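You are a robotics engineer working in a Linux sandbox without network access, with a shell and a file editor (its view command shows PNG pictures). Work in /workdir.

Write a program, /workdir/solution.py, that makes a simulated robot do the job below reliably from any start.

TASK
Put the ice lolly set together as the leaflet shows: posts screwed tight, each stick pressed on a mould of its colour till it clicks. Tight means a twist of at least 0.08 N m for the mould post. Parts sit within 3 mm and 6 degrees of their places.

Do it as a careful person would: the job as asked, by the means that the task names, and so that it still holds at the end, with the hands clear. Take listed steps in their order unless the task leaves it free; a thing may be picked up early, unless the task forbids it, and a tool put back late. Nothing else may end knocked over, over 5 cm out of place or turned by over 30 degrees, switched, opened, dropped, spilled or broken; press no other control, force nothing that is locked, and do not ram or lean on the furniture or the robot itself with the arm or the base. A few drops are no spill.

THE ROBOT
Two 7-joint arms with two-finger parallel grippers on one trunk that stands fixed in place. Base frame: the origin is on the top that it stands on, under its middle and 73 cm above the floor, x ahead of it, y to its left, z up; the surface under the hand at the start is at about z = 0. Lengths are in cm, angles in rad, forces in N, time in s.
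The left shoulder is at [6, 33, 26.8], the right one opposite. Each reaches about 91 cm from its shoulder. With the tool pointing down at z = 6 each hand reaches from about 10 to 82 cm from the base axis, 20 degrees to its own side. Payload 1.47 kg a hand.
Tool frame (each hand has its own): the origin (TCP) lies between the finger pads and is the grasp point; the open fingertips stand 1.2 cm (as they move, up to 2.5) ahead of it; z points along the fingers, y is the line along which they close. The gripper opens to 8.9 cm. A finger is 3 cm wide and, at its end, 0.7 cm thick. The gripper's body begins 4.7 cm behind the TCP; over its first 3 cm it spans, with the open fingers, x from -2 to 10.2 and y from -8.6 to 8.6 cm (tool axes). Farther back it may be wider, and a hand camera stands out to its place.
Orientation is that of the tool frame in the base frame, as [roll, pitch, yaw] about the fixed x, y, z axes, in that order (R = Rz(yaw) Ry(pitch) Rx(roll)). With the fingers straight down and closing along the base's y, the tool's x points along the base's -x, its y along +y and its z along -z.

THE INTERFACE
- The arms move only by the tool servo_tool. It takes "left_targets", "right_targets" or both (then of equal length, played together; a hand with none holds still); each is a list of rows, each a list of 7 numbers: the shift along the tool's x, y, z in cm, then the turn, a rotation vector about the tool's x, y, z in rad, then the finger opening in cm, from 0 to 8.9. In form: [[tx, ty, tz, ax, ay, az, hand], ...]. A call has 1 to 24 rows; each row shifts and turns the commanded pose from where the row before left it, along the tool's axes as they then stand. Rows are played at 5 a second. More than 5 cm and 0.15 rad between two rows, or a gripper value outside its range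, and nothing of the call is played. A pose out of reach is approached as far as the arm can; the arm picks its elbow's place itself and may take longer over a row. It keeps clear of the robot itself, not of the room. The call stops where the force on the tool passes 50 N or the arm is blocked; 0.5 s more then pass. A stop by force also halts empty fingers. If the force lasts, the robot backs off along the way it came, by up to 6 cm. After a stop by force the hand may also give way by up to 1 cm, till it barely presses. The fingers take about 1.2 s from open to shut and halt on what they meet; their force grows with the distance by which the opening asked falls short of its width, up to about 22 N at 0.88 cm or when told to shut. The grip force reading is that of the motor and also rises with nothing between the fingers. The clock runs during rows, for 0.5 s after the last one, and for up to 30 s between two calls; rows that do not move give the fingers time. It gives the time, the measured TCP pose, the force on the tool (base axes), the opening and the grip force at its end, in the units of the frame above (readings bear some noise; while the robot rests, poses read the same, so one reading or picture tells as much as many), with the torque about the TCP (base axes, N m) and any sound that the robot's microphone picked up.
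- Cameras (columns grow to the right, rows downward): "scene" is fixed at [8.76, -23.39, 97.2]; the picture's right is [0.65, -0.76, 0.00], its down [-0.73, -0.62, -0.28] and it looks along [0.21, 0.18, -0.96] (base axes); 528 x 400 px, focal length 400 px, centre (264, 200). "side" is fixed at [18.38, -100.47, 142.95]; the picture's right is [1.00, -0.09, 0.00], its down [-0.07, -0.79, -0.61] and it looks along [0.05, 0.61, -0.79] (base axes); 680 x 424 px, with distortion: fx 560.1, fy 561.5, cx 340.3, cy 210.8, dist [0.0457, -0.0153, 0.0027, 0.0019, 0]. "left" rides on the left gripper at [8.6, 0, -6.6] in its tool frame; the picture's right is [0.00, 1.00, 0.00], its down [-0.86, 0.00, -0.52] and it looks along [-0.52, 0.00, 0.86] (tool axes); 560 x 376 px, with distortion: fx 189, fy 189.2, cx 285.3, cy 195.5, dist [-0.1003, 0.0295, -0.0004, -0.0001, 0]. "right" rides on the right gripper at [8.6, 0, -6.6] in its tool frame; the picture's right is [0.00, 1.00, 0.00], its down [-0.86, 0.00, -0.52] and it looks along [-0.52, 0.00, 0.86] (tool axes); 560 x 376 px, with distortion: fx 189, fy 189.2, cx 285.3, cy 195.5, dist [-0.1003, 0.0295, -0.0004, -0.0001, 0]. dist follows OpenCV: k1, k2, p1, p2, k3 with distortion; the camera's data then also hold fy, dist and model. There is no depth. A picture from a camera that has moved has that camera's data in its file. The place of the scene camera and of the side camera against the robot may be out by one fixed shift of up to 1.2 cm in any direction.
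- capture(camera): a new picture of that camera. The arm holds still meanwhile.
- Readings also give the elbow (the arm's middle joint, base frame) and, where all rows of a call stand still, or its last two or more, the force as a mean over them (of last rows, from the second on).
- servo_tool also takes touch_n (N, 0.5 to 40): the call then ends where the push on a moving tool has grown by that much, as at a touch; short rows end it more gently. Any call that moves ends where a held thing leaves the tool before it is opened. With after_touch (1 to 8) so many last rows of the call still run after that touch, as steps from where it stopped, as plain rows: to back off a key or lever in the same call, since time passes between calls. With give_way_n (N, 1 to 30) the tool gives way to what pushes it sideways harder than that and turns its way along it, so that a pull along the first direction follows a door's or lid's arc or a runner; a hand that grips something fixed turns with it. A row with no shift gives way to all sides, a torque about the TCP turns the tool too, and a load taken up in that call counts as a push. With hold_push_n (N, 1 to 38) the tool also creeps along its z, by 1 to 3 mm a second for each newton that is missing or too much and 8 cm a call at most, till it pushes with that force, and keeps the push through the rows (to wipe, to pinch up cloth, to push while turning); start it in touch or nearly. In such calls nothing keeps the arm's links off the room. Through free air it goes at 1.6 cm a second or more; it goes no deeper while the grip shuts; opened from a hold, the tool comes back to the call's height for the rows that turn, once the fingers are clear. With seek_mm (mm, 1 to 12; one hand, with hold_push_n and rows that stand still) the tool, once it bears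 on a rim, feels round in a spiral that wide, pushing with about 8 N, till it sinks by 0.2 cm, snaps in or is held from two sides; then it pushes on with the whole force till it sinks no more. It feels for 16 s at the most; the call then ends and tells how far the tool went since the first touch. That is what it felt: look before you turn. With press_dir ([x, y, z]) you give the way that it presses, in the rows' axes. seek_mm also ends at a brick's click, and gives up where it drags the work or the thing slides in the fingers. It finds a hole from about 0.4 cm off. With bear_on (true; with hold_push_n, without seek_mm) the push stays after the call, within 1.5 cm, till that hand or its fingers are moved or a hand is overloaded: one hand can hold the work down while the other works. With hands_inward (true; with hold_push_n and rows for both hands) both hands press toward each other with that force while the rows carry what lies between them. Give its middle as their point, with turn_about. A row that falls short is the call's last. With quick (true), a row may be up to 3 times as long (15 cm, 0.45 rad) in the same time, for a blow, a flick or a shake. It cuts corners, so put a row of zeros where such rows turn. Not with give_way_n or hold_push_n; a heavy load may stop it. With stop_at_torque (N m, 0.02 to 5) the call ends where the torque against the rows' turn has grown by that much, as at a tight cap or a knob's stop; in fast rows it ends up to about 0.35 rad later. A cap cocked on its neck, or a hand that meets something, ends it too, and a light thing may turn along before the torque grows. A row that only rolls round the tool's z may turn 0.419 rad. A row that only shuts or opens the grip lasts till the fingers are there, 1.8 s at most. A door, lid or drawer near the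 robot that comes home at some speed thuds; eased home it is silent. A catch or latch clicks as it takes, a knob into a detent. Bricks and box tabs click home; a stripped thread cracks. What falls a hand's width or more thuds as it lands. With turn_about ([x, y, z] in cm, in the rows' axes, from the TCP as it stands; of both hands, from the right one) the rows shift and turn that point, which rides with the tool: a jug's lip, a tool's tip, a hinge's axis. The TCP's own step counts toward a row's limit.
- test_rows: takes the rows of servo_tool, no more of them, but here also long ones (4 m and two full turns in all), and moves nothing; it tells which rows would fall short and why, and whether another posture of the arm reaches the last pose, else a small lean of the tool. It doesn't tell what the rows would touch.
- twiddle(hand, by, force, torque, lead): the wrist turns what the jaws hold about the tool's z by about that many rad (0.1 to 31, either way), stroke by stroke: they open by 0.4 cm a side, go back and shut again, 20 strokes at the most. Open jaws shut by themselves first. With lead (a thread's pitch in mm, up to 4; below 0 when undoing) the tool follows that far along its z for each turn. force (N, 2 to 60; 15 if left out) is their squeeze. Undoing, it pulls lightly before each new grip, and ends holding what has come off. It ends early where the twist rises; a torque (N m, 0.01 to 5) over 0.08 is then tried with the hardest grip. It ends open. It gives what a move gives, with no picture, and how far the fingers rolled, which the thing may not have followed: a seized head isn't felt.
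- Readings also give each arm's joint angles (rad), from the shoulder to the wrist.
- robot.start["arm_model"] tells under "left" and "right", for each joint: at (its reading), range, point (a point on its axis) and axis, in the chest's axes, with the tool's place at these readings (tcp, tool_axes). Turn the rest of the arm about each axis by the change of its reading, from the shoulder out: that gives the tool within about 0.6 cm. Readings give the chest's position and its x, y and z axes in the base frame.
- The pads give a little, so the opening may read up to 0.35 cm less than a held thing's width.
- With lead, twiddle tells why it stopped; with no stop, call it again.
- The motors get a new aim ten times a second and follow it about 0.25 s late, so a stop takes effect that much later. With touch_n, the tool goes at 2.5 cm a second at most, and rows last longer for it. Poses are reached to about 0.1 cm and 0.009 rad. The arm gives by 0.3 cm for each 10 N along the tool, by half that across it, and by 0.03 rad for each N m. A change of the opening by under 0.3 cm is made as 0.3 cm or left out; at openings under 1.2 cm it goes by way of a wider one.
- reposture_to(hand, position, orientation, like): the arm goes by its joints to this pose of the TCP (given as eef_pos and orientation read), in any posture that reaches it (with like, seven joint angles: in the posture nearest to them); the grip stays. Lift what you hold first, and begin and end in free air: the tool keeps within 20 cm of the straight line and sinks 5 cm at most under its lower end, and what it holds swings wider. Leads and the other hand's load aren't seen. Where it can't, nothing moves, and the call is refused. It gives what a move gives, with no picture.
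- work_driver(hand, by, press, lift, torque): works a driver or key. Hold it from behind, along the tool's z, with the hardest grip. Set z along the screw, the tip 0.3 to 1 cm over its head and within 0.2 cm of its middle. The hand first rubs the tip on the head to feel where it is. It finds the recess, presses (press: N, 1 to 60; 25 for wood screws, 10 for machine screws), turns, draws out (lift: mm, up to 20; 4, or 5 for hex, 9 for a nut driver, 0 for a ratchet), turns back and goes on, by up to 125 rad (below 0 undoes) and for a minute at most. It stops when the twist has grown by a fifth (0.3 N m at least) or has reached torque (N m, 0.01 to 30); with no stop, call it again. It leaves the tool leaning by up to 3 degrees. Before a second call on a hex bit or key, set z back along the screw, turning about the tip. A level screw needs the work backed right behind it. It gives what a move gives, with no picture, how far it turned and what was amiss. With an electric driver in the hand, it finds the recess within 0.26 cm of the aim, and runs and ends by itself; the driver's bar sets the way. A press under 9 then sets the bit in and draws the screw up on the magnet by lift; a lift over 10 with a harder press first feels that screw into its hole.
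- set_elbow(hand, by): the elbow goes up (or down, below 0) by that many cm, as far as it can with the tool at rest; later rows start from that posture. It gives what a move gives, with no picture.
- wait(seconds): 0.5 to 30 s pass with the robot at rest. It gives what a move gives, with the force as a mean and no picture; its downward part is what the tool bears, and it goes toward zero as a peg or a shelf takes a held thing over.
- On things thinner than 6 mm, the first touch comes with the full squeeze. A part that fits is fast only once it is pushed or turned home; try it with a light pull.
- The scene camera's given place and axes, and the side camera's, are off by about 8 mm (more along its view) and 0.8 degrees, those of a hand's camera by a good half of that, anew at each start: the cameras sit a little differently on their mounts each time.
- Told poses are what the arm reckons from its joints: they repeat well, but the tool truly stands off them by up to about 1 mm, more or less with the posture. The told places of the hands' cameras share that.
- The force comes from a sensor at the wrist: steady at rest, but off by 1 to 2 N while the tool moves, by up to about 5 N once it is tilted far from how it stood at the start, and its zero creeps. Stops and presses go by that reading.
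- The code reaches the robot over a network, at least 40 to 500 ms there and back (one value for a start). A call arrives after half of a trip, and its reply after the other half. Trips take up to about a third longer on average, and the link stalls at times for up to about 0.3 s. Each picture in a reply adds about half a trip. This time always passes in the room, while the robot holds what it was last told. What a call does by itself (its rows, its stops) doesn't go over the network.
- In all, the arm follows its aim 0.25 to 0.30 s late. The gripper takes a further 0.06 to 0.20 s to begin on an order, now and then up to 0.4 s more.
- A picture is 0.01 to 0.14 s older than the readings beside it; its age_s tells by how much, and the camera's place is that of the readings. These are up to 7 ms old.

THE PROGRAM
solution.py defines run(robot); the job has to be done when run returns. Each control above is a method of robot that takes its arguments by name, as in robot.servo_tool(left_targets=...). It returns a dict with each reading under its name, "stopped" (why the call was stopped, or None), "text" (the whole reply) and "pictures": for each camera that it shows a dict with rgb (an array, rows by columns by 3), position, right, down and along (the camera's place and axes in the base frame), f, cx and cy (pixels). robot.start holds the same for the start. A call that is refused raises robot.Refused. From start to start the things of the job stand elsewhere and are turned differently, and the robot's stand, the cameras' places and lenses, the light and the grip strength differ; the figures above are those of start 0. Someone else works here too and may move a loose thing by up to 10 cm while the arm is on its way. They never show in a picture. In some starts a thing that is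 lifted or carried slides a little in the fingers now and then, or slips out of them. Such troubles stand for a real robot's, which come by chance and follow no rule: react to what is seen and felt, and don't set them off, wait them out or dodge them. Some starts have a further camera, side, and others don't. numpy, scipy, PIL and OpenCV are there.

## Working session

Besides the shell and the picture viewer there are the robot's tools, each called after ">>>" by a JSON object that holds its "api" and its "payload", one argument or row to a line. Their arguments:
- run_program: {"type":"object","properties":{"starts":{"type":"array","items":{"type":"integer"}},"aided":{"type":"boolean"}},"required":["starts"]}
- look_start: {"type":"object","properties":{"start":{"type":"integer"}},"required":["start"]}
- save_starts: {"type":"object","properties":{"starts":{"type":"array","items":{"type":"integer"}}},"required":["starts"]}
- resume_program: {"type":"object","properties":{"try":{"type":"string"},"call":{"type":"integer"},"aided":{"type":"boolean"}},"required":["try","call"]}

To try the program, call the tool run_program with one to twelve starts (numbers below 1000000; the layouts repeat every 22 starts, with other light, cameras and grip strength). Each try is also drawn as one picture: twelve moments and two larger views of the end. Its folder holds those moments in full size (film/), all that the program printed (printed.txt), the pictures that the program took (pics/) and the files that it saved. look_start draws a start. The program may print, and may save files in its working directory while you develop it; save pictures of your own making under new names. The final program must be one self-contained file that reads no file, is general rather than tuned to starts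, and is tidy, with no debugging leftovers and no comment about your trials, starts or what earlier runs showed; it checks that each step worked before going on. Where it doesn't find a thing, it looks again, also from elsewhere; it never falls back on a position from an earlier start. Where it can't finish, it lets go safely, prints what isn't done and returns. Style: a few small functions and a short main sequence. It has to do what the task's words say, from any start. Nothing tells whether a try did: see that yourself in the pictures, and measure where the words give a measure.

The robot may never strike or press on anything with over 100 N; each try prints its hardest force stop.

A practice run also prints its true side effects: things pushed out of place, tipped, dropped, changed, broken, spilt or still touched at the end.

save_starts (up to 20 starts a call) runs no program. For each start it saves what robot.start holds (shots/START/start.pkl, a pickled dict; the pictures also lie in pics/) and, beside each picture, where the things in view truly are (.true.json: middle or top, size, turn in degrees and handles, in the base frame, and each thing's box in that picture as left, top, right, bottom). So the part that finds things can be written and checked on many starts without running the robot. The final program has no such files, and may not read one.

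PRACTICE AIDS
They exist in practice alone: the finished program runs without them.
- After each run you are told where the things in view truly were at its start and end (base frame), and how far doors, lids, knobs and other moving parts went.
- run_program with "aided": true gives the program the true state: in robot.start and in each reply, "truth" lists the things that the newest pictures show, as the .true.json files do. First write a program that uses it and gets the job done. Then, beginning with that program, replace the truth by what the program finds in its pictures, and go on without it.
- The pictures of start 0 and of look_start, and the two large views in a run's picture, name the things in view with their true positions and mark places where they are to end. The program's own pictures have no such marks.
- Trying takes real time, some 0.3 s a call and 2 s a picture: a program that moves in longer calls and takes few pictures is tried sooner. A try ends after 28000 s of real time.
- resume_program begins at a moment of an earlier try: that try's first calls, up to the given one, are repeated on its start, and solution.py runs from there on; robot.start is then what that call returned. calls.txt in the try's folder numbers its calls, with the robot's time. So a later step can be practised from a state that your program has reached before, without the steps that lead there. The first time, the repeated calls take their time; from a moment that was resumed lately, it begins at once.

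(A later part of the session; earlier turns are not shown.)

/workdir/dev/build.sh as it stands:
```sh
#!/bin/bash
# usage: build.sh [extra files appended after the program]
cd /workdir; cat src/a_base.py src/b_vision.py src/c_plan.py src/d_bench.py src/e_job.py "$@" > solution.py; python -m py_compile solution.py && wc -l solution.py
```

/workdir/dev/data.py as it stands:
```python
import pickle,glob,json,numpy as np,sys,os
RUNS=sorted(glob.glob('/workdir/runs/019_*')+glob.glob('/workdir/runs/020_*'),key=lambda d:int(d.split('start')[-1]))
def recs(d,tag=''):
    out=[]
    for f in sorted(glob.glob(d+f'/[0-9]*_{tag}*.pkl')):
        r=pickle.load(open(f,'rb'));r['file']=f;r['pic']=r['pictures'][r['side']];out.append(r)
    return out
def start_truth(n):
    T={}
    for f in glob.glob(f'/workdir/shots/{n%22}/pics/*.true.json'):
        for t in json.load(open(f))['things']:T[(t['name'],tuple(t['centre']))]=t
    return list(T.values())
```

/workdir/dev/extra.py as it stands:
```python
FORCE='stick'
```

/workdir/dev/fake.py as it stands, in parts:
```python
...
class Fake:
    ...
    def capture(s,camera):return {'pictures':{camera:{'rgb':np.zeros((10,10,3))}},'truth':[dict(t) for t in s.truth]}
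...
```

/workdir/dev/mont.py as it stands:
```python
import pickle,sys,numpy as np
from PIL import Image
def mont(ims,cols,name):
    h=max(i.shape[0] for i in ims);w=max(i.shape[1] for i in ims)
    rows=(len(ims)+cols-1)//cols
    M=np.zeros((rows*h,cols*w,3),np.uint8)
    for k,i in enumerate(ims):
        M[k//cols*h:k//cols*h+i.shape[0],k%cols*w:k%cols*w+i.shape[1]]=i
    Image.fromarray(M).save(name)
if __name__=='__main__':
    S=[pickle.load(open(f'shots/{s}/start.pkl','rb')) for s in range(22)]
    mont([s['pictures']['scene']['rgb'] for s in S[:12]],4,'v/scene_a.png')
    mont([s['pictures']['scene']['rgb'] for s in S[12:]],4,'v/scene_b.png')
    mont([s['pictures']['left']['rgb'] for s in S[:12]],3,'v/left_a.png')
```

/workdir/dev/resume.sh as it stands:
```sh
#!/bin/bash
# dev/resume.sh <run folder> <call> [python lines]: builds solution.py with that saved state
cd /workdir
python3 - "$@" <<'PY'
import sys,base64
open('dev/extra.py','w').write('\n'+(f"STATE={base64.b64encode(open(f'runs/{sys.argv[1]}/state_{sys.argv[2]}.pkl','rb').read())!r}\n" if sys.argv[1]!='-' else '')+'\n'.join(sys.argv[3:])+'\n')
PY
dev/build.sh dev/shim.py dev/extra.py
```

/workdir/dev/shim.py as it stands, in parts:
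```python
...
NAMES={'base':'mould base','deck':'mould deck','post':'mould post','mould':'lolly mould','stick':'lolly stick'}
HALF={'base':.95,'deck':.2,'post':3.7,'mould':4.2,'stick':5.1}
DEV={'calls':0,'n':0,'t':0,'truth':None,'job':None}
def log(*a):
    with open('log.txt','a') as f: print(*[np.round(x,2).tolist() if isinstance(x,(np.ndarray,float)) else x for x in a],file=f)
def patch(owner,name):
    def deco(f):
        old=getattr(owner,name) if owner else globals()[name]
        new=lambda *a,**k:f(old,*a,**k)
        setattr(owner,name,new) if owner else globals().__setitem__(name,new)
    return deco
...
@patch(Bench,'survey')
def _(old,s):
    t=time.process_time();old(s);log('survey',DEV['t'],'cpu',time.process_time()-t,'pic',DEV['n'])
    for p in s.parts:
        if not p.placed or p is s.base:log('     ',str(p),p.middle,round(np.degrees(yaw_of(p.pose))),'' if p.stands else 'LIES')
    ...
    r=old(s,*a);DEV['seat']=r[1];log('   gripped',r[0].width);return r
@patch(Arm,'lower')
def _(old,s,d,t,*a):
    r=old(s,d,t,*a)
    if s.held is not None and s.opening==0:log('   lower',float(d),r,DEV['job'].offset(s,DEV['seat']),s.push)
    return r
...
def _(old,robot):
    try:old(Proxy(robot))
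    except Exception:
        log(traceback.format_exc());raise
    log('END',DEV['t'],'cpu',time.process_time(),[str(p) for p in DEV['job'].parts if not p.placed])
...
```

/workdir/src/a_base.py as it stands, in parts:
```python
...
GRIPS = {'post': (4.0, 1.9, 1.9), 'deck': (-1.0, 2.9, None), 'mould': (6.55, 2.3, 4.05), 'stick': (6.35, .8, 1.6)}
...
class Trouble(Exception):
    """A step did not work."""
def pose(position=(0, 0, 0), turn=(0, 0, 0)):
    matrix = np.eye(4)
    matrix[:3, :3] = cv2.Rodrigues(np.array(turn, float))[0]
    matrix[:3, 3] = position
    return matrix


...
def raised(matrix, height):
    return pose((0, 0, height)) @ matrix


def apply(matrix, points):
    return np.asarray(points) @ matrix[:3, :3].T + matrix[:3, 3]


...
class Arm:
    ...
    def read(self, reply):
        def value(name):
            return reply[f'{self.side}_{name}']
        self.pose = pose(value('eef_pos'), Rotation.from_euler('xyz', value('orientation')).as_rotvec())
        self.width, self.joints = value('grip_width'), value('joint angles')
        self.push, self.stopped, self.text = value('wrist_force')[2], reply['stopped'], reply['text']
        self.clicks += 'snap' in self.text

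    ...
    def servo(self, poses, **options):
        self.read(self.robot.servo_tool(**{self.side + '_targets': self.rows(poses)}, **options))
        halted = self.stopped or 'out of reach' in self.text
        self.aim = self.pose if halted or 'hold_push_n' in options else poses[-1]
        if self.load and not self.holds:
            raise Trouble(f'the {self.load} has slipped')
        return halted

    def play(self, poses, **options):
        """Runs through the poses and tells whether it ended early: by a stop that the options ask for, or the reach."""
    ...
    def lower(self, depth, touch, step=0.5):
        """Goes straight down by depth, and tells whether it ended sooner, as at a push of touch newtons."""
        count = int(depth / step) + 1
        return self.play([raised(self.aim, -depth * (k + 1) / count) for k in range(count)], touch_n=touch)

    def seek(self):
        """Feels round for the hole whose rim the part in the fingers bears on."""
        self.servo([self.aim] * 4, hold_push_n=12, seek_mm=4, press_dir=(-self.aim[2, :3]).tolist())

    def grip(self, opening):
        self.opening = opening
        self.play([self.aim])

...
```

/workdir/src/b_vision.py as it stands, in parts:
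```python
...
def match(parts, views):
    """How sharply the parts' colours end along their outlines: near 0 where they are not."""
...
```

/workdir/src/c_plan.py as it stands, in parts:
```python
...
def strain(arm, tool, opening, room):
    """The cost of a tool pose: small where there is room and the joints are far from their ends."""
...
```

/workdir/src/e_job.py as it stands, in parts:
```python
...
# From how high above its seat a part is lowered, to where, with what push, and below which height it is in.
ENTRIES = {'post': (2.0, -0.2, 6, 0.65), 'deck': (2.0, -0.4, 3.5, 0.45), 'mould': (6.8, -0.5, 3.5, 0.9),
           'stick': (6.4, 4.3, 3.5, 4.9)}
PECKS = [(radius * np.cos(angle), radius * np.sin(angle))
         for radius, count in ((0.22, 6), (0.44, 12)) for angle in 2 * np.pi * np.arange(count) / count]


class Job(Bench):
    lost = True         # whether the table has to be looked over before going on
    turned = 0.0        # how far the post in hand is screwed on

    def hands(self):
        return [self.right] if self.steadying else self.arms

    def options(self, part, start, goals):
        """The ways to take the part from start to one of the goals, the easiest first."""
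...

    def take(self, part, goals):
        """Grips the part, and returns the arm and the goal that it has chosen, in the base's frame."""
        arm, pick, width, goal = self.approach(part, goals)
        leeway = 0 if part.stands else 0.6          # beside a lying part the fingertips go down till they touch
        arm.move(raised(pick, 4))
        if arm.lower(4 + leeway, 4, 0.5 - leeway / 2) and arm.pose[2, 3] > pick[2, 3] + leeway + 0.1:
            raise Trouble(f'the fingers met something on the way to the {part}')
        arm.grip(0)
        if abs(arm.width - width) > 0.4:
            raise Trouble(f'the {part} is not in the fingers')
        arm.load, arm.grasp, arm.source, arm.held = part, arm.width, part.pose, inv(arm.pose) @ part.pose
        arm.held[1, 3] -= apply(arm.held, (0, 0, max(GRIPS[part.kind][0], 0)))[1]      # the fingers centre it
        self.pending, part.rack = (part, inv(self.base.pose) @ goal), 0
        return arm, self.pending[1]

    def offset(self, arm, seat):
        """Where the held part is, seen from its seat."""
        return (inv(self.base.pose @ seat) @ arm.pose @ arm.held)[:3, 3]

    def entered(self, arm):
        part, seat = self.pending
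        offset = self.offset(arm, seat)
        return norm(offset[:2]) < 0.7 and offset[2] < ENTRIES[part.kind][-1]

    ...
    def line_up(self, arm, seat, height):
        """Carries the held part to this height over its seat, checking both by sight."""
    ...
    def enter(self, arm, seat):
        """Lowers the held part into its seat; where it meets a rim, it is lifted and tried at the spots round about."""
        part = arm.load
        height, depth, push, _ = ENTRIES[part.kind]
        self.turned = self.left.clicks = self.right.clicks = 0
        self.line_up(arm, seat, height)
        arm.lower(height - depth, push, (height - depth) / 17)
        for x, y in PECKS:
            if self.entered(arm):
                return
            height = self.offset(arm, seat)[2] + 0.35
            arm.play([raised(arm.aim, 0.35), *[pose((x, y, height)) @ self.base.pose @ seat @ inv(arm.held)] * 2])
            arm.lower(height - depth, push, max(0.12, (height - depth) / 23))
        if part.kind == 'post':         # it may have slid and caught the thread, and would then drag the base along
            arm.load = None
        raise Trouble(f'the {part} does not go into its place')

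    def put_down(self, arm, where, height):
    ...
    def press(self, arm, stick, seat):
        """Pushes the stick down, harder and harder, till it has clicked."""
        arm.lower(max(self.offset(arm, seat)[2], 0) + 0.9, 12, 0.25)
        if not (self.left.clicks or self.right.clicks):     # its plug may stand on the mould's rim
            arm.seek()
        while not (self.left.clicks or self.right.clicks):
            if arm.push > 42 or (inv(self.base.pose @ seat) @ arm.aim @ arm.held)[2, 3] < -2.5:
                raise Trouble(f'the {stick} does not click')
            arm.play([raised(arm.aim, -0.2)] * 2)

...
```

```bash
cd /workdir; python - <<'E'
import glob,re
rows=[]
for f in sorted(glob.glob('runs/0[23]*/log.txt')):
    L=open(f).read().split('\n');kind=None;cur=None
    for l in L:
        m=re.match(r't [\d.]+ (\w+)',l)
        if m:
            kind=m.group(1);cur=[f.split('/')[1]] if kind=='post' else None
            if cur:rows.append(cur)
        elif cur is not None and re.search('lower|SEEK|TROUBLE',l):
            cur.append(re.sub(r'\s+',' ',l)[:46])
d=[r for r in rows if len(r)==2]
print(len(rows),len(d))
for r in rows:
    if len(r)>2:print(*r)
print(d[-3:])
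E
```

```text
91 22
026_start23  lower 2.4 True [-0.05, 0.14, 0.85] -1.1  SEEK [0.07, -0.07, 0.39]   lower 0.79 True [0.05, -0.02, 0.39] 0.2
026_start23  lower 2.4 True [0.02, 0.02, 0.94] 0.0  SEEK [0.11, 0.01, 0.41]   lower 0.81 True [-0.01, 0.0, 0.41] 1.2
026_start34  lower 2.4 True [0.02, 0.05, 0.92] -0.2  SEEK [0.29, -0.18, 0.4]   lower 0.8 True [0.15, -0.18, 0.39] 0.1
026_start34  TROUBLE 331.7 no hand can take the grey post   TROUBLE 331.7 no hand can take the grey post 
027_start24  lower 2.4 True [-0.05, 0.07, 1.08] 1.0  SEEK [-0.14, -0.06, 0.44] stopped in row 4 (l  lower 0.84 True [-0.14, -0.19, 0.45] 0.4
027_start24  lower 2.4 True [0.04, 0.05, 0.92] -0.4  SEEK [-0.07, -0.08, 0.36]   lower 0.76 True [-0.07, -0.07, 0.37] 1.2
027_start29  TROUBLE 94.2 the right arm was halted: out of  TROUBLE 97.3 the right arm was halted: out of  TROUBLE 99.0 the right arm was halted: out of  lower 6.8 True [25.5, 9.36, -0.83] 0.8
027_start29  TROUBLE 168.6 the right arm was halted: out o  TROUBLE 170.3 the right arm was halted: out o  lower 6.8 True [25.5, 9.3, -0.64] 0.8
027_start29  lower 2.4 True [-0.02, -0.1, 0.9] 0.4  SEEK [0.03, -0.03, 0.4]   lower 0.8 True [-0.01, -0.0, 0.4] 1.0
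027_start29  lower 2.4 True [0.01, -0.11, 0.88] 0.3  SEEK [0.11, -0.26, 0.34]   lower 0.74 True [0.07, -0.26, 0.34] 1.1
027_start30  lower 2.4 True [-0.08, -0.03, 0.88] -0.2  SEEK [-0.05, -0.13, 0.4]   lower 0.8 True [-0.09, -0.08, 0.4] 0.3  TROUBLE 166.4 the left arm was halted: out of  TROUBLE 168.7 the left arm was halted: out of  TROUBLE 174.9 the left arm was halted: out of  TROUBLE 177.0 the left arm was halted: out of  TROUBLE 183.4 the left arm was halted: out of  TROUBLE 185.4 the left arm was halted: out of  TROUBLE 192.8 the left arm was halted: out of  TROUBLE 194.8 the left arm was halted: out of  TROUBLE 194.8 the left arm was halted: out of  TROUBLE 201.2 the left arm was halted: out of  TROUBLE 203.1 the left arm was halted: out of
027_start32  lower 2.4 True [-0.11, -0.04, 0.93] 0.0  SEEK [0.15, 0.07, 0.4]   lower 0.8 True [0.07, 0.06, 0.41] 0.5
027_start33  lower 2.4 True [0.08, -0.06, 1.02] -0.1  SEEK [0.18, -0.11, 0.43] stopped in row 4 (le  lower 0.83 True [0.21, -0.13, 0.43] 0.5
027_start33  lower 2.4 True [0.01, -0.03, 1.01] -0.3  SEEK [0.0, -0.04, 0.4] stopped in row 4 (left  lower 0.8 True [-0.02, -0.15, 0.38] 0.0
027_start34  lower 2.4 True [-0.03, -0.04, 0.95] -0.3  SEEK [0.09, -0.13, 0.42] stopped in row 4 (ri  lower 0.82 True [0.14, -0.16, 0.42] 0.6
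027_start34  TROUBLE 313.9 no hand can take the grey post   TROUBLE 313.9 no hand can take the grey post 
027_start35  lower 2.4 True [0.08, -0.11, 0.97] -0.3  TROUBLE 209.4 the right arm was halted: out o  lower 6.8 True [-4.55, -25.33, 2.67] -1.6  TROUBLE 261.8 a white deck is not found ['att  TROUBLE 304.2 a white deck is not found ['att  TROUBLE 346.9 a white deck is not found ['att  TROUBLE 346.9 a white deck is not found ['_ru
027_start38  lower 2.4 True [0.1, 0.04, 0.45] 1.1  TROUBLE 163.8 the left arm was halted: out of  TROUBLE 166.1 the left arm was halted: out of  TROUBLE 173.1 the left arm was halted: out of  TROUBLE 175.5 the left arm was halted: out of  TROUBLE 182.5 the left arm was halted: out of  TROUBLE 184.6 the left arm was halted: out of  TROUBLE 191.4 the left arm was halted: out of  TROUBLE 193.5 the left arm was halted: out of  TROUBLE 193.5 the left arm was halted: out of  TROUBLE 200.3 the left arm was halted: out of  TROUBLE 202.4 the left arm was halted: out of
027_start39  lower 2.4 True [-0.05, -0.02, 1.02] 0.2  SEEK [-0.03, -0.1, 0.39]   lower 0.79 True [-0.02, -0.09, 0.39] 0.9
027_start39  lower 2.4 True [-0.08, 0.17, 0.92] -0.1  SEEK [0.02, 0.08, 0.38] stopped in row 4 (rig  lower 0.78 True [0.05, 0.06, 0.38] 0.5
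027_start42  lower 2.4 True [-0.02, -0.1, 1.09] 0.7  SEEK [-0.16, -0.17, 0.41] stopped in row 4 (l  lower 0.81 True [-0.18, -0.2, 0.41] 0.9
027_start42  lower 2.4 True [-0.04, 0.03, 0.8] -0.2  SEEK [0.04, -0.22, 0.35]   lower 0.75 True [-0.09, -0.2, 0.37] 0.8
029_start29  lower 2.4 True [0.04, 0.04, 0.91] -0.1  SEEK [0.14, -0.13, 0.38] stopped in row 4 (ri  lower 0.78 True [0.15, -0.12, 0.37] 0.1
029_start29  TROUBLE 319.4 no hand can take a post to its   TROUBLE 319.4 no hand can take a post to its 
029_start30  lower 2.4 True [-0.02, -0.0, 0.86] -0.3  SEEK [-0.03, -0.22, 0.36]   lower 0.76 True [0.01, -0.15, 0.36] 0.2
029_start30  lower 2.4 True [-0.03, -0.05, 0.89] -0.3  SEEK [0.03, -0.08, 0.37]   lower 0.77 True [0.01, -0.09, 0.37] 1.1
029_start34  lower 2.4 True [0.06, 0.02, 1.02] -0.2  SEEK [0.02, 0.13, 0.39]   lower 0.79 True [-0.05, 0.13, 0.4] -0.8
029_start34  lower 2.4 True [0.05, -0.04, 1.01] 0.5  SEEK [0.05, 0.34, 0.21]   lower 0.61 False [0.03, 0.3, -0.37] -0.1  TROUBLE 243.9 the grey post does not come tig
029_start35  lower 2.4 True [0.04, -0.03, 0.91] -0.4  SEEK [0.12, 0.09, 0.37]   lower 0.77 True [0.1, 0.08, 0.37] 0.5
029_start35  lower 2.4 True [-0.03, 0.02, 0.87] -0.2  SEEK [0.05, -0.19, 0.39]   lower 0.79 True [0.09, -0.06, 0.4] 0.1
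029_start42  lower 2.4 True [-0.11, -0.04, 0.93] 0.4  SEEK [0.04, -0.22, 0.4] stopped in row 4 (lef  lower 0.8 True [0.03, -0.24, 0.4] 0.6
030_start44  lower 2.4 True [0.02, 0.0, 1.06] 1.0  SEEK [-0.16, -0.16, 0.41] stopped in row 4 (l  lower 0.81 True [-0.15, -0.2, 0.41] 0.5
030_start44  lower 2.4 True [-0.02, 0.0, 0.95] -0.2  SEEK [0.16, -0.0, 0.41]   lower 0.81 True [0.11, 0.01, 0.39] 0.3
030_start47  lower 2.4 True [0.03, 0.01, 0.96] -0.4  SEEK [0.06, 0.07, 0.42]   lower 0.82 True [0.09, 0.21, 0.39] 0.6
030_start47  lower 2.4 True [-0.02, 0.04, 0.85] -0.5  SEEK [0.1, -0.17, 0.36]   lower 0.76 True [0.09, -0.17, 0.36] 0.8
030_start48  lower 2.4 True [-0.02, 0.01, 0.9] 0.1  SEEK [0.09, 0.01, 0.42] stopped in row 4 (rig  lower 0.82 True [0.14, -0.04, 0.42] -0.5
030_start49  lower 2.4 True [-0.02, -0.11, 0.94] -0.2  SEEK [0.22, -0.08, 0.4] stopped in row 4 (rig  lower 0.8 True [0.26, -0.1, 0.4] 0.2
030_start49  lower 2.4 True [0.05, -0.12, 0.96] -0.4  SEEK [0.05, -0.13, 0.34]   lower 0.74 True [0.02, -0.1, 0.35] 0.6
030_start50  lower 2.4 True [-0.02, -0.0, 0.95] -0.2  SEEK [0.05, -0.08, 0.39] stopped in row 4 (ri  lower 0.79 True [0.05, -0.1, 0.39] 0.7
030_start50  lower 2.4 True [-0.0, -0.13, 1.0] -0.1  SEEK [0.25, -0.04, 0.42] stopped in row 4 (ri  lower 0.82 True [0.27, -0.08, 0.42] 0.1
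030_start53  lower 2.4 True [0.02, 0.09, 0.88] -1.3  SEEK [-0.02, 0.02, 0.39]   lower 0.79 True [-0.01, -0.0, 0.38] 0.7
030_start53  lower 2.4 True [0.08, 0.1, 0.85] -0.8  SEEK [0.28, -0.26, 0.31]   lower 0.71 True [0.11, -0.25, 0.31] 0.5
030_start58  lower 2.4 True [-0.03, -0.0, 0.95] 0.0  SEEK [0.11, -0.07, 0.37]   lower 0.77 True [0.11, -0.02, 0.38] 0.7
030_start58  lower 2.4 True [0.15, 0.14, 1.01] 0.1  SEEK [0.26, 0.11, 0.37] stopped in row 4 (rig  lower 0.77 True [0.31, 0.12, 0.37] 0.6
030_start59  lower 2.4 True [-0.04, -0.01, 0.84] -0.3  SEEK [0.02, -0.05, 0.33]   lower 0.73 True [-0.01, -0.05, 0.34] 0.7
030_start62  lower 2.4 True [-0.06, 0.12, 0.86] -1.7  SEEK [0.04, -0.14, 0.38]   lower 0.78 True [0.13, -0.08, 0.37] 0.2
030_start62  lower 2.4 True [-0.07, 0.02, 0.88] -0.5  SEEK [0.03, -0.09, 0.33]   lower 0.73 True [0.05, 0.07, 0.33] 0.3
030_start63  lower 2.4 True [0.01, -0.02, 0.9] 0.0  SEEK [-0.02, -0.1, 0.39]   lower 0.79 True [0.06, 0.02, 0.4] 0.8
030_start63  lower 2.4 True [0.1, -0.05, 0.94] -0.1  SEEK [0.3, -0.0, 0.34] stopped in row 4 (righ  lower 0.74 True [0.35, 0.02, 0.34] 0.8
030_start65  lower 2.4 True [0.03, -0.01, 0.95] 0.0  SEEK [0.09, -0.17, 0.41]   lower 0.81 True [0.06, -0.08, 0.39] 0.4
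030_start65  lower 2.4 True [0.04, -0.1, 0.87] -0.1  SEEK [0.12, -0.05, 0.35]   lower 0.75 True [0.13, -0.04, 0.35] 0.4
035_start45  lower 2.4 True [0.05, -0.13, 0.93] -0.1  SEEK [0.1, -0.3, 0.4] stopped in row 4 (left   lower 0.8 True [0.11, -0.33, 0.4] 0.2
035_start45  lower 2.4 True [-0.03, 0.01, 0.88] 0.1  SEEK [0.11, -0.09, 0.35]   lower 0.75 True [0.09, -0.07, 0.35] 0.3
036_start46  lower 2.4 True [-0.02, -0.0, 0.9] 0.2  SEEK [0.02, -0.29, 0.36]   lower 0.76 True [-0.03, -0.27, 0.35] 0.5
036_start46  lower 2.4 True [-0.0, 0.07, 1.03] 0.8  SEEK [-0.48, 0.13, 0.32] stopped in row 4 (ri  lower 0.72 True [-0.48, 0.13, 0.32] -0.2  TROUBLE 246.6 the grey post does not come tig
036_start46  TROUBLE 421.0 no hand can take a post to its   TROUBLE 421.0 no hand can take a post to its 
036_start54  lower 2.4 True [0.12, 0.02, 2.55] 1.3  SEEK [0.11, 0.12, 2.56]   lower 2.96 True [0.07, 0.11, 2.56] 0.7  SEEK [0.15, 0.08, 2.56]   lower 2.96 True [0.08, 0.09, 2.56] 0.5  TROUBLE 149.3 the grey post does not go into   lower 6.8 True [17.22, 1.65, 3.24] -1.2  TROUBLE 200.3 a white deck is not found ['att  TROUBLE 244.7 a white deck is not found ['att  TROUBLE 289.3 a white deck is not found ['att  TROUBLE 289.3 a white deck is not found ['_ru
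036_start55  lower 2.4 True [0.02, -0.1, 0.9] -0.1  SEEK [0.09, -0.17, 0.38]   lower 0.78 True [0.03, -0.14, 0.37] 0.4
036_start55  lower 2.4 True [-0.05, 0.06, 0.93] 0.4  SEEK [0.07, -0.06, 0.34] stopped in row 4 (ri  lower 0.74 True [0.1, -0.09, 0.33] 0.7
037_start51  lower 2.4 True [-0.04, -0.04, 0.9] -0.2  SEEK [0.1, -0.05, 0.34] stopped in row 4 (rig  lower 0.74 True [0.15, -0.08, 0.34] 0.8
037_start51  lower 2.4 True [0.1, -0.11, 0.91] -0.2  SEEK [0.15, -0.04, 0.31]   lower 0.71 True [0.13, 0.0, 0.31] 0.8
037_start52  lower 2.4 True [0.04, 0.07, 0.87] -0.6  SEEK [-0.04, -0.13, 0.39]   lower 0.79 True [-0.0, -0.06, 0.38] 0.1
037_start52  lower 2.4 True [0.04, 0.03, 0.86] 0.0  SEEK [0.06, 0.07, 0.38]   lower 0.78 True [0.08, 0.09, 0.38] -0.1
037_start56  lower 2.4 True [0.03, -0.05, 0.98] 0.3  SEEK [-0.08, -0.4, 0.33] stopped in row 4 (ri  lower 0.73 True [-0.01, -0.41, 0.33] 0.5  TROUBLE 145.2 the right arm was halted: stopp
037_start56  TROUBLE 209.8 the set does not stay put ['att  lower 6.8 True [7.63, -4.77, -0.73] 0.7
037_start56  TROUBLE 364.9 no hand can take a post to its   TROUBLE 364.9 no hand can take a post to its 
037_start57  lower 2.4 True [0.07, -0.05, 0.86] -0.1  SEEK [0.01, -0.1, 0.36]   lower 0.76 True [-0.06, -0.08, 0.36] 0.4
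[['037_start56', ' TROUBLE 260.6 no hand can take a post to its '], ['037_start56', ' TROUBLE 312.7 no hand can take a post to its '], ['037_start57', ' lower 2.4 True [-0.02, -0.03, 0.33] 0.3']]
```

```bash
cd /workdir; python - <<'E'
import re
p='src/a_base.py';s=open(p).read()
s=s.replace('''    def seek(self):
        """Feels round for the hole whose rim the part in the fingers bears on."""
        self.servo([self.aim] * 4, hold_push_n=12, seek_mm=4, press_dir=(-self.aim[2, :3]).tolist())
''','''    def seek(self, width_mm):
        """Feels round for the hole whose rim the part in the fingers bears on."""
        self.servo([self.aim] * 4, hold_push_n=12, seek_mm=width_mm, press_dir=(-self.aim[2, :3]).tolist())
''')
open(p,'w').write(s)
p='src/e_job.py';s=open(p).read()
s=s.replace('''PECKS = [(radius * np.cos(angle), radius * np.sin(angle))
         for radius, count in ((0.22, 6), (0.44, 12)) for angle in 2 * np.pi * np.arange(count) / count]
''','''PECKS = [(radius * np.cos(angle), radius * np.sin(angle))
         for radius, count in ((0, 1), (0.27, 6), (0.5, 9)) for angle in 2 * np.pi * np.arange(count) / count]
''')
s=s.replace('''        arm.lower(height - depth, push, (height - depth) / 17)
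        for x, y in PECKS:
            if self.entered(arm):
                return
            height = self.offset(arm, seat)[2] + 0.35
            arm.play([raised(arm.aim, 0.35), *[pose((x, y, height)) @ self.base.pose @ seat @ inv(arm.held)] * 2])
            arm.lower(height - depth, push, max(0.12, (height - depth) / 23))
''','''        for x, y in PECKS:
            if x or y:
                height = self.offset(arm, seat)[2] + 0.35
                arm.play([raised(arm.aim, 0.35), *[pose((x, y, height)) @ self.base.pose @ seat @ inv(arm.held)] * 2])
            arm.lower(height - depth, push, max(0.12, (height - depth) / 17))
            if part.kind == 'post' and not self.entered(arm):
                arm.seek(2)
            if self.entered(arm):
                return
''')
s=s.replace("            arm.seek()\n","            arm.seek(4)\n")
s=s.replace('''        arm.grip(0)
        if abs(arm.width - width) > 0.4:
            raise Trouble(f'the {part} is not in the fingers')
        arm.load, arm.grasp, arm.source, arm.held = part, arm.width, part.pose, inv(arm.pose) @ part.pose
        arm.held[1, 3] -= apply(arm.held, (0, 0, max(GRIPS[part.kind][0], 0)))[1]      # the fingers centre it
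''','''        if part.kind == 'post' and part.stands and SQUARE:
            self.pinch_across(arm, part, width)
        self.pinch(arm, part, width)
        arm.load, arm.grasp, arm.source, arm.held = part, arm.width, part.pose, inv(arm.pose) @ part.pose
''')
s=s.replace('''    def take(self, part, goals):''','''    def pinch(self, arm, part, width):
        """Shuts the fingers on the part, which centres it between them."""
        arm.grip(0)
        if abs(arm.width - width) > 0.4:
            raise Trouble(f'the {part} is not in the fingers')
        aside = apply(inv(arm.pose) @ part.pose, (0, 0, max(GRIPS[part.kind][0], 0)))[1]
        part.pose = pose(-aside * arm.pose[:3, 1]) @ part.pose

    def pinch_across(self, arm, post, width):
        """Centres the post at right angles to the grip that follows, if there is room for that."""
        pick, room = arm.aim, self.room(arm, post)
        sweeps = [[pick @ pose(turn=(0, 0, way * np.pi * k / 8)) for k in range(1, 5)] for way in (1, -1)]
        cost, sweep = min(((sum(strain(arm, at, width + 1.4, room) for at in sweep), sweep) for sweep in sweeps),
                          key=lambda entry: entry[0])
        if cost < np.inf:
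            arm.play(sweep + sweep[-1:])
            self.pinch(arm, post, width)
            arm.grip(width + 1.4)
            arm.play(sweep[-2::-1] + [pick, pick])

    def take(self, part, goals):''')
s=s.replace("class Job(Bench):","SQUARE = True\nclass Job(Bench):")
open(p,'w').write(s)
p='dev/shim.py';s=open(p).read()
s=s.replace('''def _(old,s):
    old(s);log('   SEEK',DEV['job'].offset(s,DEV['seat']),(s.stopped or '')[:70])''','''def _(old,s,w):
    old(s,w);log('   SEEK',DEV['t'],DEV['job'].offset(s,DEV['seat']),(s.stopped or '')[30:70],peek(s))''')
s=s.replace("DEV['job'].offset(s,DEV['seat']),s.push)","DEV['job'].offset(s,DEV['seat']),s.push,peek(s))")
s=s.replace("@patch(Arm,'lower')","""def peek(arm):
    if not globals().get('PEEK'):return ''
    tr=arm.robot.capture(camera=arm.side)['truth'];j=DEV['job'];part=j.pending[0];mid=apply(arm.pose@arm.held,(0,0,HALF[part.kind]))
    t=min([t for t in tr if t['name']==NAMES[part.kind]],key=lambda t:norm(mid-t['centre']));b=[t for t in tr if t['name']=='mould base'][0]
    return f"| true-est {np.round(t['centre']-mid,1).tolist()} tilt {t['tilt']} base {b['centre']} {b['yaw']} {b['tilt']}"
@patch(Job,'finish')
def _(old,s,*a):
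    old(s,*a);DEV['done']=DEV.get('done',0)+1
    if DEV['done']==globals().get('ONLY'):raise Done
class Done(Exception):pass
@patch(Arm,'lower')""")
s=s.replace("    except Exception:\n        log(traceback","    except Done:pass\n    except Exception:\n        log(traceback")
open(p,'w').write(s)
E
dev/resume.sh 042_start56 49 "SQUARE=False" "PEEK=1" "ONLY=1"; sed -n 48,52p runs/042_start56/calls.txt | cut -c1-120
```

```text
1303 solution.py
48 104.7 s servo_tool
49 104.9 s capture
50 105.4 s test_rows
51 105.7 s test_rows
52 105.9 s test_rows
```

>>> {"api": "resume_program", "payload": {
  "try": "042_start56",
  "call": 49,
  "aided": true
}}

```text
start 56: the program ran to its end; ended at 314 s after 116 calls; force stops 0; side effects: none; picture: runs/043_start56/film.png
truly, at the start (base frame, cm): mould base middle [23.2, -33.7, 1.0], turned -60.0 degrees; mould deck middle [41.5, -29.1, 2.2], turned -92.0 degrees; lolly mould middle [15.6, -6.2, 4.8], turned -99.0 degrees; lolly mould middle [23.0, 1.7, 4.8], turned -99.0 degrees; lolly mould middle [17.0, 2.6, 4.8], turned -99.0 degrees; lolly mould middle [27.4, -8.2, 4.8], turned -99.0 degrees; lolly mould middle [28.9, 0.7, 4.8], turned -99.0 degrees; lolly mould middle [21.5, -7.2, 4.8], turned -99.0 degrees; mould post middle [43.9, -14.0, 3.7], turned 89.0 degrees; mould post middle [41.7, -46.2, 3.7], turned 59.0 degrees; lolly stick middle [23.1, -53.7, 5.9], turned -84.0 degrees; lolly stick middle [18.1, -63.2, 5.9], turned -84.0 degrees; lolly stick middle [24.1, -62.6, 5.9], turned -84.0 degrees; lolly stick middle [11.2, -54.9, 5.9], turned -84.0 degrees; lolly stick middle [12.1, -63.8, 5.9], turned -84.0 degrees; lolly stick middle [17.2, -54.3, 5.9], turned -84.0 degrees
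truly, at the end (base frame, cm): mould base middle [26.3, -30.9, 1.0], turned -69.0 degrees; mould deck middle [41.5, -29.1, 2.2], turned -92.0 degrees; lolly mould middle [15.6, -6.2, 4.8], turned -99.0 degrees; lolly mould middle [23.0, 1.7, 4.8], turned -99.0 degrees; lolly mould middle [17.0, 2.6, 4.8], turned -99.0 degrees; lolly mould middle [27.4, -8.2, 4.8], turned -99.0 degrees; lolly mould middle [28.9, 0.7, 4.8], turned -99.0 degrees; lolly mould middle [21.5, -7.2, 4.8], turned -99.0 degrees; mould post middle [18.9, -23.8, 2.0], turned -86.0 degrees; mould post middle [22.8, -21.6, 4.5], turned 127.0 degrees; lolly stick middle [23.1, -53.7, 5.9], turned -84.0 degrees; lolly stick middle [18.1, -63.2, 5.9], turned -84.0 degrees; lolly stick middle [24.1, -62.6, 5.9], turned -84.0 degrees; lolly stick middle [11.2, -54.9, 5.9], turned -84.0 degrees; lolly stick middle [12.1, -63.8, 5.9], turned -84.0 degrees; lolly stick middle [17.2, -54.3, 5.9], turned -84.0 degrees
```

```bash
cd /workdir; cut -c1-190 runs/043*/log.txt
```

```text
t 0 post call 0
  plan grey post right 1.9 [42.39, 0.47, 6.5, 0.32, -0.0, -0.0] [20.12, 0.55, 7.33, 0.25, -0.0, -0.0]
   fit approach 0 q 0.65 d 0.29 e [-0.02, -0.24, -0.0, 0.0, 0.0]
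   gripped 1.88
   fit regard 1 q 0.25 d 0.03 e [-0.1, -0.16, -0.03, 0.0, 1.0]
   fit track 1 q 0.72 d 0.01 e [0.15, 0.06, 0.01, 0.56, 0.0]
   lower 2.2 True [0.06, -0.01, 1.05] 0.3 | true-est [0.2, 0.1, 0.0] tilt 1 base [25.7, -32.1, 1.0] -75.0 0
   SEEK 139.8 [0.07, -0.11, 0.33]  it sank and bears again, or is held fro | true-est [0.0, 0.0, 0.1] tilt 10 base [25.6, -32.4, 1.0] -74.0 0
   TROUBLE 149.9 the grey post does not come tight ['run', 'attempt', 'mount', 'screw']
   STOP 152.3 servo_tool stopped in row 1 (right hand): the held thing left the tool; the commanded pose is now the measured one
   TROUBLE 152.3 the right arm was halted: stopped in row 1 (right hand): the held thing left the tool; the commanded pose is now the measured one ['attempt', 'withdraw', 'let_go', 'play']
    reposture_to right [-0.908, -0.33, -0.035, 1.998, -0.01, 1.471, -1.59]
survey 201.0 cpu 6.31 pic 14
      blue base [25.75, -31.4, 0.5] 106 
      white deck [41.53, -29.18, 2.21] 88 
      orange mould [15.5, -6.31, 4.8] 80 
      orange mould [22.84, 1.52, 4.8] 80 
      yellow mould [27.36, -8.37, 4.8] 80 
      yellow mould [16.93, 2.6, 4.8] 80 
      purple mould [28.8, 0.62, 4.8] 80 
      purple mould [21.33, -7.25, 4.8] 80 
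      orange stick [18.29, -63.31, 5.9] -86 
      orange stick [23.27, -53.73, 5.9] -86 
      yellow stick [11.33, -54.98, 5.9] -86 
      yellow stick [24.22, -62.65, 5.9] -86 
      purple stick [17.3, -54.38, 5.9] -86 
      purple stick [12.4, -63.87, 5.9] -86 
      grey post [41.64, -46.31, 3.7] 46 
      grey post [52.78, -23.5, 3.7] 53 
t 201.0 post call 58
  NOPLAN grey post [52.78, -23.5, 0.0] 12
    set_elbow right [-0.337, -0.412, 0.525, 2.176, 0.213, 1.333, 0.099]
   STOP 208.9 set_elbow reach
  plan grey post right 1.9 [38.05, -0.36, 6.5, 1.15, -0.0, 0.0] [20.38, 0.58, 7.3, 1.27, 0.0, -0.0]
   fit approach 14 q 0.74 d 0.43 e [-0.08, -0.13, 0.0, 0.0, 0.0]
   gripped 1.92
   fit regard 15 q 0.46 d 0.05 e [-0.01, -0.14, 0.05, 0.0, 1.0]
   fit track 15 q 0.59 d 0.01 e [0.09, -0.12, -0.04, 0.23, 0.0]
   lower 2.2 True [0.03, -0.03, 0.89] -0.2 | true-est [-0.1, 0.1, -0.0] tilt 1 base [25.4, -31.1, 1.0] -74.0 0
   SEEK 246.4 [0.05, -0.01, 0.39]  | true-est [0.0, 0.1, 0.1] tilt 0 base [25.7, -31.0, 1.0] -72.0 0
   screwed 18.87
   fit track 16 q 0.74 d 0.0 e [0.08, 0.05, -0.04, -0.27, 0.0]
END 313.4 cpu 7.47 ['white deck', 'orange mould', 'orange mould', 'yellow mould', 'yellow mould', 'purple mould', 'purple mould', 'orange stick', 'orange stick', 'yellow stick', 'yellow stic
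```

```bash
cd /workdir; dev/resume.sh 042_start56 49 "SQUARE=False" "PEEK=1" "ONLY=1" "GRIPS['post']=(2.3,1.9,1.9)" "def _s(s,*a):raise Done" "Job.screw=_s"
```

```text
1306 solution.py
```

>>> {"api": "resume_program", "payload": {
  "try": "042_start56",
  "call": 49,
  "aided": true
}}

```text
start 56: the program ran to its end; ended at 191 s after 59 calls; force stops 0; side effects: lolly post1 is still touched; picture: runs/044_start56/film.png
truly, at the start (base frame, cm): mould base middle [23.2, -33.7, 1.0], turned -60.0 degrees; mould deck middle [41.5, -29.1, 2.2], turned -92.0 degrees; lolly mould middle [15.6, -6.2, 4.8], turned -99.0 degrees; lolly mould middle [23.0, 1.7, 4.8], turned -99.0 degrees; lolly mould middle [17.0, 2.6, 4.8], turned -99.0 degrees; lolly mould middle [27.4, -8.2, 4.8], turned -99.0 degrees; lolly mould middle [28.9, 0.7, 4.8], turned -99.0 degrees; lolly mould middle [21.5, -7.2, 4.8], turned -99.0 degrees; mould post middle [43.9, -14.0, 3.7], turned 89.0 degrees; mould post middle [41.7, -46.2, 3.7], turned 59.0 degrees; lolly stick middle [23.1, -53.7, 5.9], turned -84.0 degrees; lolly stick middle [18.1, -63.2, 5.9], turned -84.0 degrees; lolly stick middle [24.1, -62.6, 5.9], turned -84.0 degrees; lolly stick middle [11.2, -54.9, 5.9], turned -84.0 degrees; lolly stick middle [12.1, -63.8, 5.9], turned -84.0 degrees; lolly stick middle [17.2, -54.3, 5.9], turned -84.0 degrees
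truly, at the end (base frame, cm): mould base middle [26.0, -32.2, 1.0], turned -74.0 degrees; mould deck middle [41.5, -29.2, 2.2], turned -92.0 degrees; lolly mould middle [15.6, -6.2, 4.8], turned -99.0 degrees; lolly mould middle [23.0, 1.7, 4.8], turned -99.0 degrees; lolly mould middle [17.0, 2.6, 4.8], turned -99.0 degrees; lolly mould middle [27.4, -8.2, 4.8], turned -99.0 degrees; lolly mould middle [28.9, 0.7, 4.8], turned -99.0 degrees; lolly mould middle [21.5, -7.2, 4.8], turned -99.0 degrees; mould post middle [47.9, -15.8, 1.0], turned 105.0 degrees; mould post middle [28.6, -41.7, 5.0], turned 55.0 degrees; lolly stick middle [23.1, -53.7, 5.9], turned -84.0 degrees; lolly stick middle [18.1, -63.2, 5.9], turned -84.0 degrees; lolly stick middle [24.1, -62.6, 5.9], turned -84.0 degrees; lolly stick middle [11.2, -54.9, 5.9], turned -84.0 degrees; lolly stick middle [12.1, -63.8, 5.9], turned -84.0 degrees; lolly stick middle [17.2, -54.3, 5.9], turned -84.0 degrees
```

```bash
cd /workdir; cut -c1-190 runs/044*/log.txt | grep -v "^      "; dev/resume.sh 042_start56 49 "PEEK=1" "ONLY=1" "def _s(s,*a):raise Done" "Job.screw=_s"
```

```text
t 0 post call 0
  plan grey post right 1.9 [42.39, 0.47, 4.8, 0.32, -0.0, -0.0] [24.1, -0.37, 5.65, 0.11, -0.0, -0.0]
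   fit approach 0 q 0.59 d 0.6 e [-0.0, -0.18, -0.0, 0.0, 0.0]
   gripped 1.88
   STOP 117.2 servo_tool stopped in row 5 (right hand): the held thing left the tool; the commanded pose is now the measured one
   TROUBLE 117.2 the grey post has slipped ['travel', 'move', 'play', 'servo']
survey 163.2 cpu 6.29 pic 13
t 163.2 post call 42
  plan grey post right 1.9 [38.03, -0.36, 4.8, 1.17, -0.0, 0.0] [24.16, -0.37, 5.6, 1.17, 0.0, -0.0]
   fit approach 13 q 0.71 d 0.4 e [-0.11, -0.15, 0.0, 0.0, 0.0]
   gripped 1.88
   fit regard 14 q 0.57 d 0.05 e [-0.09, -0.08, 0.06, 0.0, 0.0]
   fit track 14 q 0.37 d 0.02 e [0.1, 0.01, -0.02, 0.92, 0.0]
   lower 2.2 True [0.01, -0.11, 1.09] 0.2 | true-est [0.1, 0.1, -0.0] tilt 0 base [25.7, -32.1, 1.0] -75.0 0
   SEEK 190.3 [-0.15, -0.14, 0.44]  it sank and bears again, or is held fro | true-est [0.1, 0.1, 0.0] tilt 0 base [26.0, -32.2, 1.0] -74.0 0
END 190.3 cpu 7.07 ['white deck', 'orange mould', 'orange mould', 'yellow mould', 'yellow mould', 'purple mould', 'purple mould', 'orange stick', 'orange stick', 'yellow stick', 'yellow stic
1304 solution.py
```

>>> {"api": "resume_program", "payload": {
  "try": "042_start56",
  "call": 49,
  "aided": true
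}}

```text
start 56: the program ran to its end; ended at 133 s after 22 calls; force stops 0; side effects: lolly post0 is still touched; picture: runs/045_start56/film.png
truly, at the start (base frame, cm): mould base middle [23.2, -33.7, 1.0], turned -60.0 degrees; mould deck middle [41.5, -29.1, 2.2], turned -92.0 degrees; lolly mould middle [15.6, -6.2, 4.8], turned -99.0 degrees; lolly mould middle [23.0, 1.7, 4.8], turned -99.0 degrees; lolly mould middle [17.0, 2.6, 4.8], turned -99.0 degrees; lolly mould middle [27.4, -8.2, 4.8], turned -99.0 degrees; lolly mould middle [28.9, 0.7, 4.8], turned -99.0 degrees; lolly mould middle [21.5, -7.2, 4.8], turned -99.0 degrees; mould post middle [43.9, -14.0, 3.7], turned 89.0 degrees; mould post middle [41.7, -46.2, 3.7], turned 59.0 degrees; lolly stick middle [23.1, -53.7, 5.9], turned -84.0 degrees; lolly stick middle [18.1, -63.2, 5.9], turned -84.0 degrees; lolly stick middle [24.1, -62.6, 5.9], turned -84.0 degrees; lolly stick middle [11.2, -54.9, 5.9], turned -84.0 degrees; lolly stick middle [12.1, -63.8, 5.9], turned -84.0 degrees; lolly stick middle [17.2, -54.3, 5.9], turned -84.0 degrees
truly, at the end (base frame, cm): mould base middle [26.0, -32.0, 1.0], turned -75.0 degrees; mould deck middle [41.5, -29.1, 2.2], turned -92.0 degrees; lolly mould middle [15.6, -6.2, 4.8], turned -99.0 degrees; lolly mould middle [23.0, 1.7, 4.8], turned -99.0 degrees; lolly mould middle [17.0, 2.6, 4.8], turned -99.0 degrees; lolly mould middle [27.4, -8.2, 4.8], turned -99.0 degrees; lolly mould middle [28.9, 0.7, 4.8], turned -99.0 degrees; lolly mould middle [21.5, -7.2, 4.8], turned -99.0 degrees; mould post middle [23.4, -22.5, 5.0], turned 91.0 degrees; mould post middle [41.7, -46.2, 3.7], turned 59.0 degrees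; lolly stick middle [23.1, -53.7, 5.9], turned -84.0 degrees; lolly stick middle [18.1, -63.2, 5.9], turned -84.0 degrees; lolly stick middle [24.1, -62.6, 5.9], turned -84.0 degrees; lolly stick middle [11.2, -54.9, 5.9], turned -84.0 degrees; lolly stick middle [12.1, -63.8, 5.9], turned -84.0 degrees; lolly stick middle [17.2, -54.3, 5.9], turned -84.0 degrees
```

```bash
cd /workdir; cut -c1-190 runs/045*/log.txt | grep -v "^      "
```

```text
t 0 post call 0
  plan grey post right 1.9 [42.39, 0.47, 6.5, 0.32, -0.0, -0.0] [20.12, 0.55, 7.33, 0.25, -0.0, -0.0]
   fit approach 0 q 0.66 d 0.47 e [-0.03, -0.25, -0.0, 0.0, 0.0]
   gripped 1.88
   fit regard 1 q 0.22 d 0.2 e [-0.05, 0.0, 0.19, 0.0, 0.0]
   fit track 1 q 0.73 d 0.01 e [0.16, 0.06, 0.01, 0.58, 0.0]
   lower 2.2 True [0.02, -0.03, 1.07] 0.0 | true-est [-0.0, -0.0, -0.0] tilt 0 base [25.7, -32.1, 1.0] -75.0 0
   SEEK 133.0 [0.22, -0.14, 0.41]  it sank and bears again, or is held fro | true-est [-0.0, -0.1, 0.1] tilt 0 base [26.0, -32.0, 1.0] -75.0 0
END 133.0 cpu 0.53 ['white deck', 'orange mould', 'orange mould', 'yellow mould', 'yellow mould', 'purple mould', 'purple mould', 'orange stick', 'orange stick', 'yellow stick', 'yellow stic
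```

```bash
cd /workdir; python - <<'E'
p='src/e_job.py';s=open(p).read()
s=s.replace("SQUARE = True\n","").replace(" and SQUARE:",":")
s=s.replace("'post': (2.0, -0.2, 6, 0.65)","'post': (2.0, -0.2, 6, 0.74)")
s=s.replace("((0, 1), (0.27, 6), (0.5, 9))","((0, 1), (0.24, 6), (0.45, 12))")
s=s.replace('''            if part.kind == 'post' and not self.entered(arm):
                arm.seek(2)
''','''            level = self.offset(arm, seat)[2]
            rim = max(rim, level)
            if part.kind == 'post' and level < rim - 0.06 and not self.entered(arm):    # on the stud's chamfer
                arm.seek(2)
''')
s=s.replace('''        self.line_up(arm, seat, height)
        for x, y in PECKS:
            if x or y:
                height = self.offset(arm, seat)[2] + 0.35
''','''        self.line_up(arm, seat, height)
        level = rim = STUD_TOP
        for x, y in PECKS:
            if x or y:
                height = level + 0.35
''')
s=s.replace("PECKS = [","STUD_TOP = 1.03     # how far above its seat a post is that stands on the top of its stud\nPECKS = [")
open(p,'w').write(s)
E
cat dev/vis.py; ls runs/043_start56/*.pkl | xargs -n1 basename | paste -sd' '
```

```text
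import sys,time;sys.path.insert(0,'/workdir/dev')
for f in('a_base','b_vision','c_plan','d_bench','e_job'):exec(compile(open(f'/workdir/src/{f}.py').read(),f,'exec'))
from data import *
from mont import mont
np.set_printoptions(precision=2,suppress=True,linewidth=200)
NAMES={'base':'mould base','deck':'mould deck','post':'mould post','mould':'lolly mould','stick':'lolly stick'}
HALF={'base':.95,'deck':.2,'post':3.7,'mould':4.2,'stick':5.1}
class R0:
    def __init__(s,n):s.start=pickle.load(open(f'/workdir/shots/{n%22}/start.pkl','rb'));s.start.setdefault('stopped',None)
def mkview(r,arm):
    b=hand_balls(min(r['width'],8.9))[:-2];b=np.c_[apply(r['tool'],b[:,:3]),b[:,3]]
    if r.get('hands') is not None:b=np.vstack([b,r['hands']])
    v=View(arm,r['pic'],b);v.r=r;return v
def err(part,truth):
    mid=apply(part.pose,(0,0,HALF[part.kind]));t=min([t for t in truth if t['name']==NAMES[part.kind]],key=lambda t:norm(mid-t['centre']))
    return np.r_[mid-t['centre'],0 if part.kind=='post' else np.degrees(wrap(2*(yaw_of(part.pose)-np.radians(t['yaw'])))/2)]
def draw(v,parts,sc=4,size=50,shade=None):
    p=parts[0];c=v.project(p.points()).mean(0).round().astype(int);x0,y0=np.clip(c-size,0,[560-2*size,376-2*size])
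    im=v.picture['rgb'] if shade is None else np.repeat((v.map(p.colour).clip(0,1)*255).astype(np.uint8)[...,None],3,2)
    im=(255*(im[y0:y0+2*size,x0:x0+2*size]/255.)**.7).astype(np.uint8);im=cv2.resize(im,None,fx=sc,fy=sc,interpolation=cv2.INTER_CUBIC)
    for p in parts:
        for q in v.outline(p)[1]:cv2.circle(im,tuple(((q-[x0,y0]+.5)*sc).astype(int).tolist()),1,(0,255,255),-1)
    return im
def load(f):
    """a view and the parts from a picture saved by the shim"""
    r=pickle.load(open(f,'rb'));job=Job(R0(0));arm=getattr(job,r['side']);arm.mount,arm.white=r['mount'],r['white']
    for p,(k,c,T,pl,rack) in zip(job.parts,r['parts']):p.pose,p.placed,p.rack=T,pl,rack
    v=mkview(r,arm);screen([v],job.found());return v,job,None if r['index'] is None else job.parts[r['index']]
def from_state(run,call):
    st,arms=pickle.load(open(f'/workdir/runs/{run}/state_{call}.pkl','rb'));s=Job(R0(0))
    for p,d in zip(s.parts,st.pop('parts')):p.__dict__.update(d)
    for k in('furniture','neighbour'):st[k]=[Box(*b) for b in st[k]]
    st['pending']=st['pending'] and (s.parts[st['pending'][0]],st['pending'][1]);s.__dict__.update(st)
    for a,d in zip(s.arms,arms):a.__dict__.update(d)
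    return s
000_approach.pkl 001_line_up.pkl 002_survey.pkl 003_survey.pkl 004_survey.pkl 005_survey.pkl 006_survey.pkl 007_survey.pkl 008_survey.pkl 009_survey.pkl 010_survey.pkl 011_survey.pkl 012_survey.pkl 013_survey.pkl 014_approach.pkl 015_line_up.pkl 016_finish.pkl state_0.pkl state_58.pkl
```

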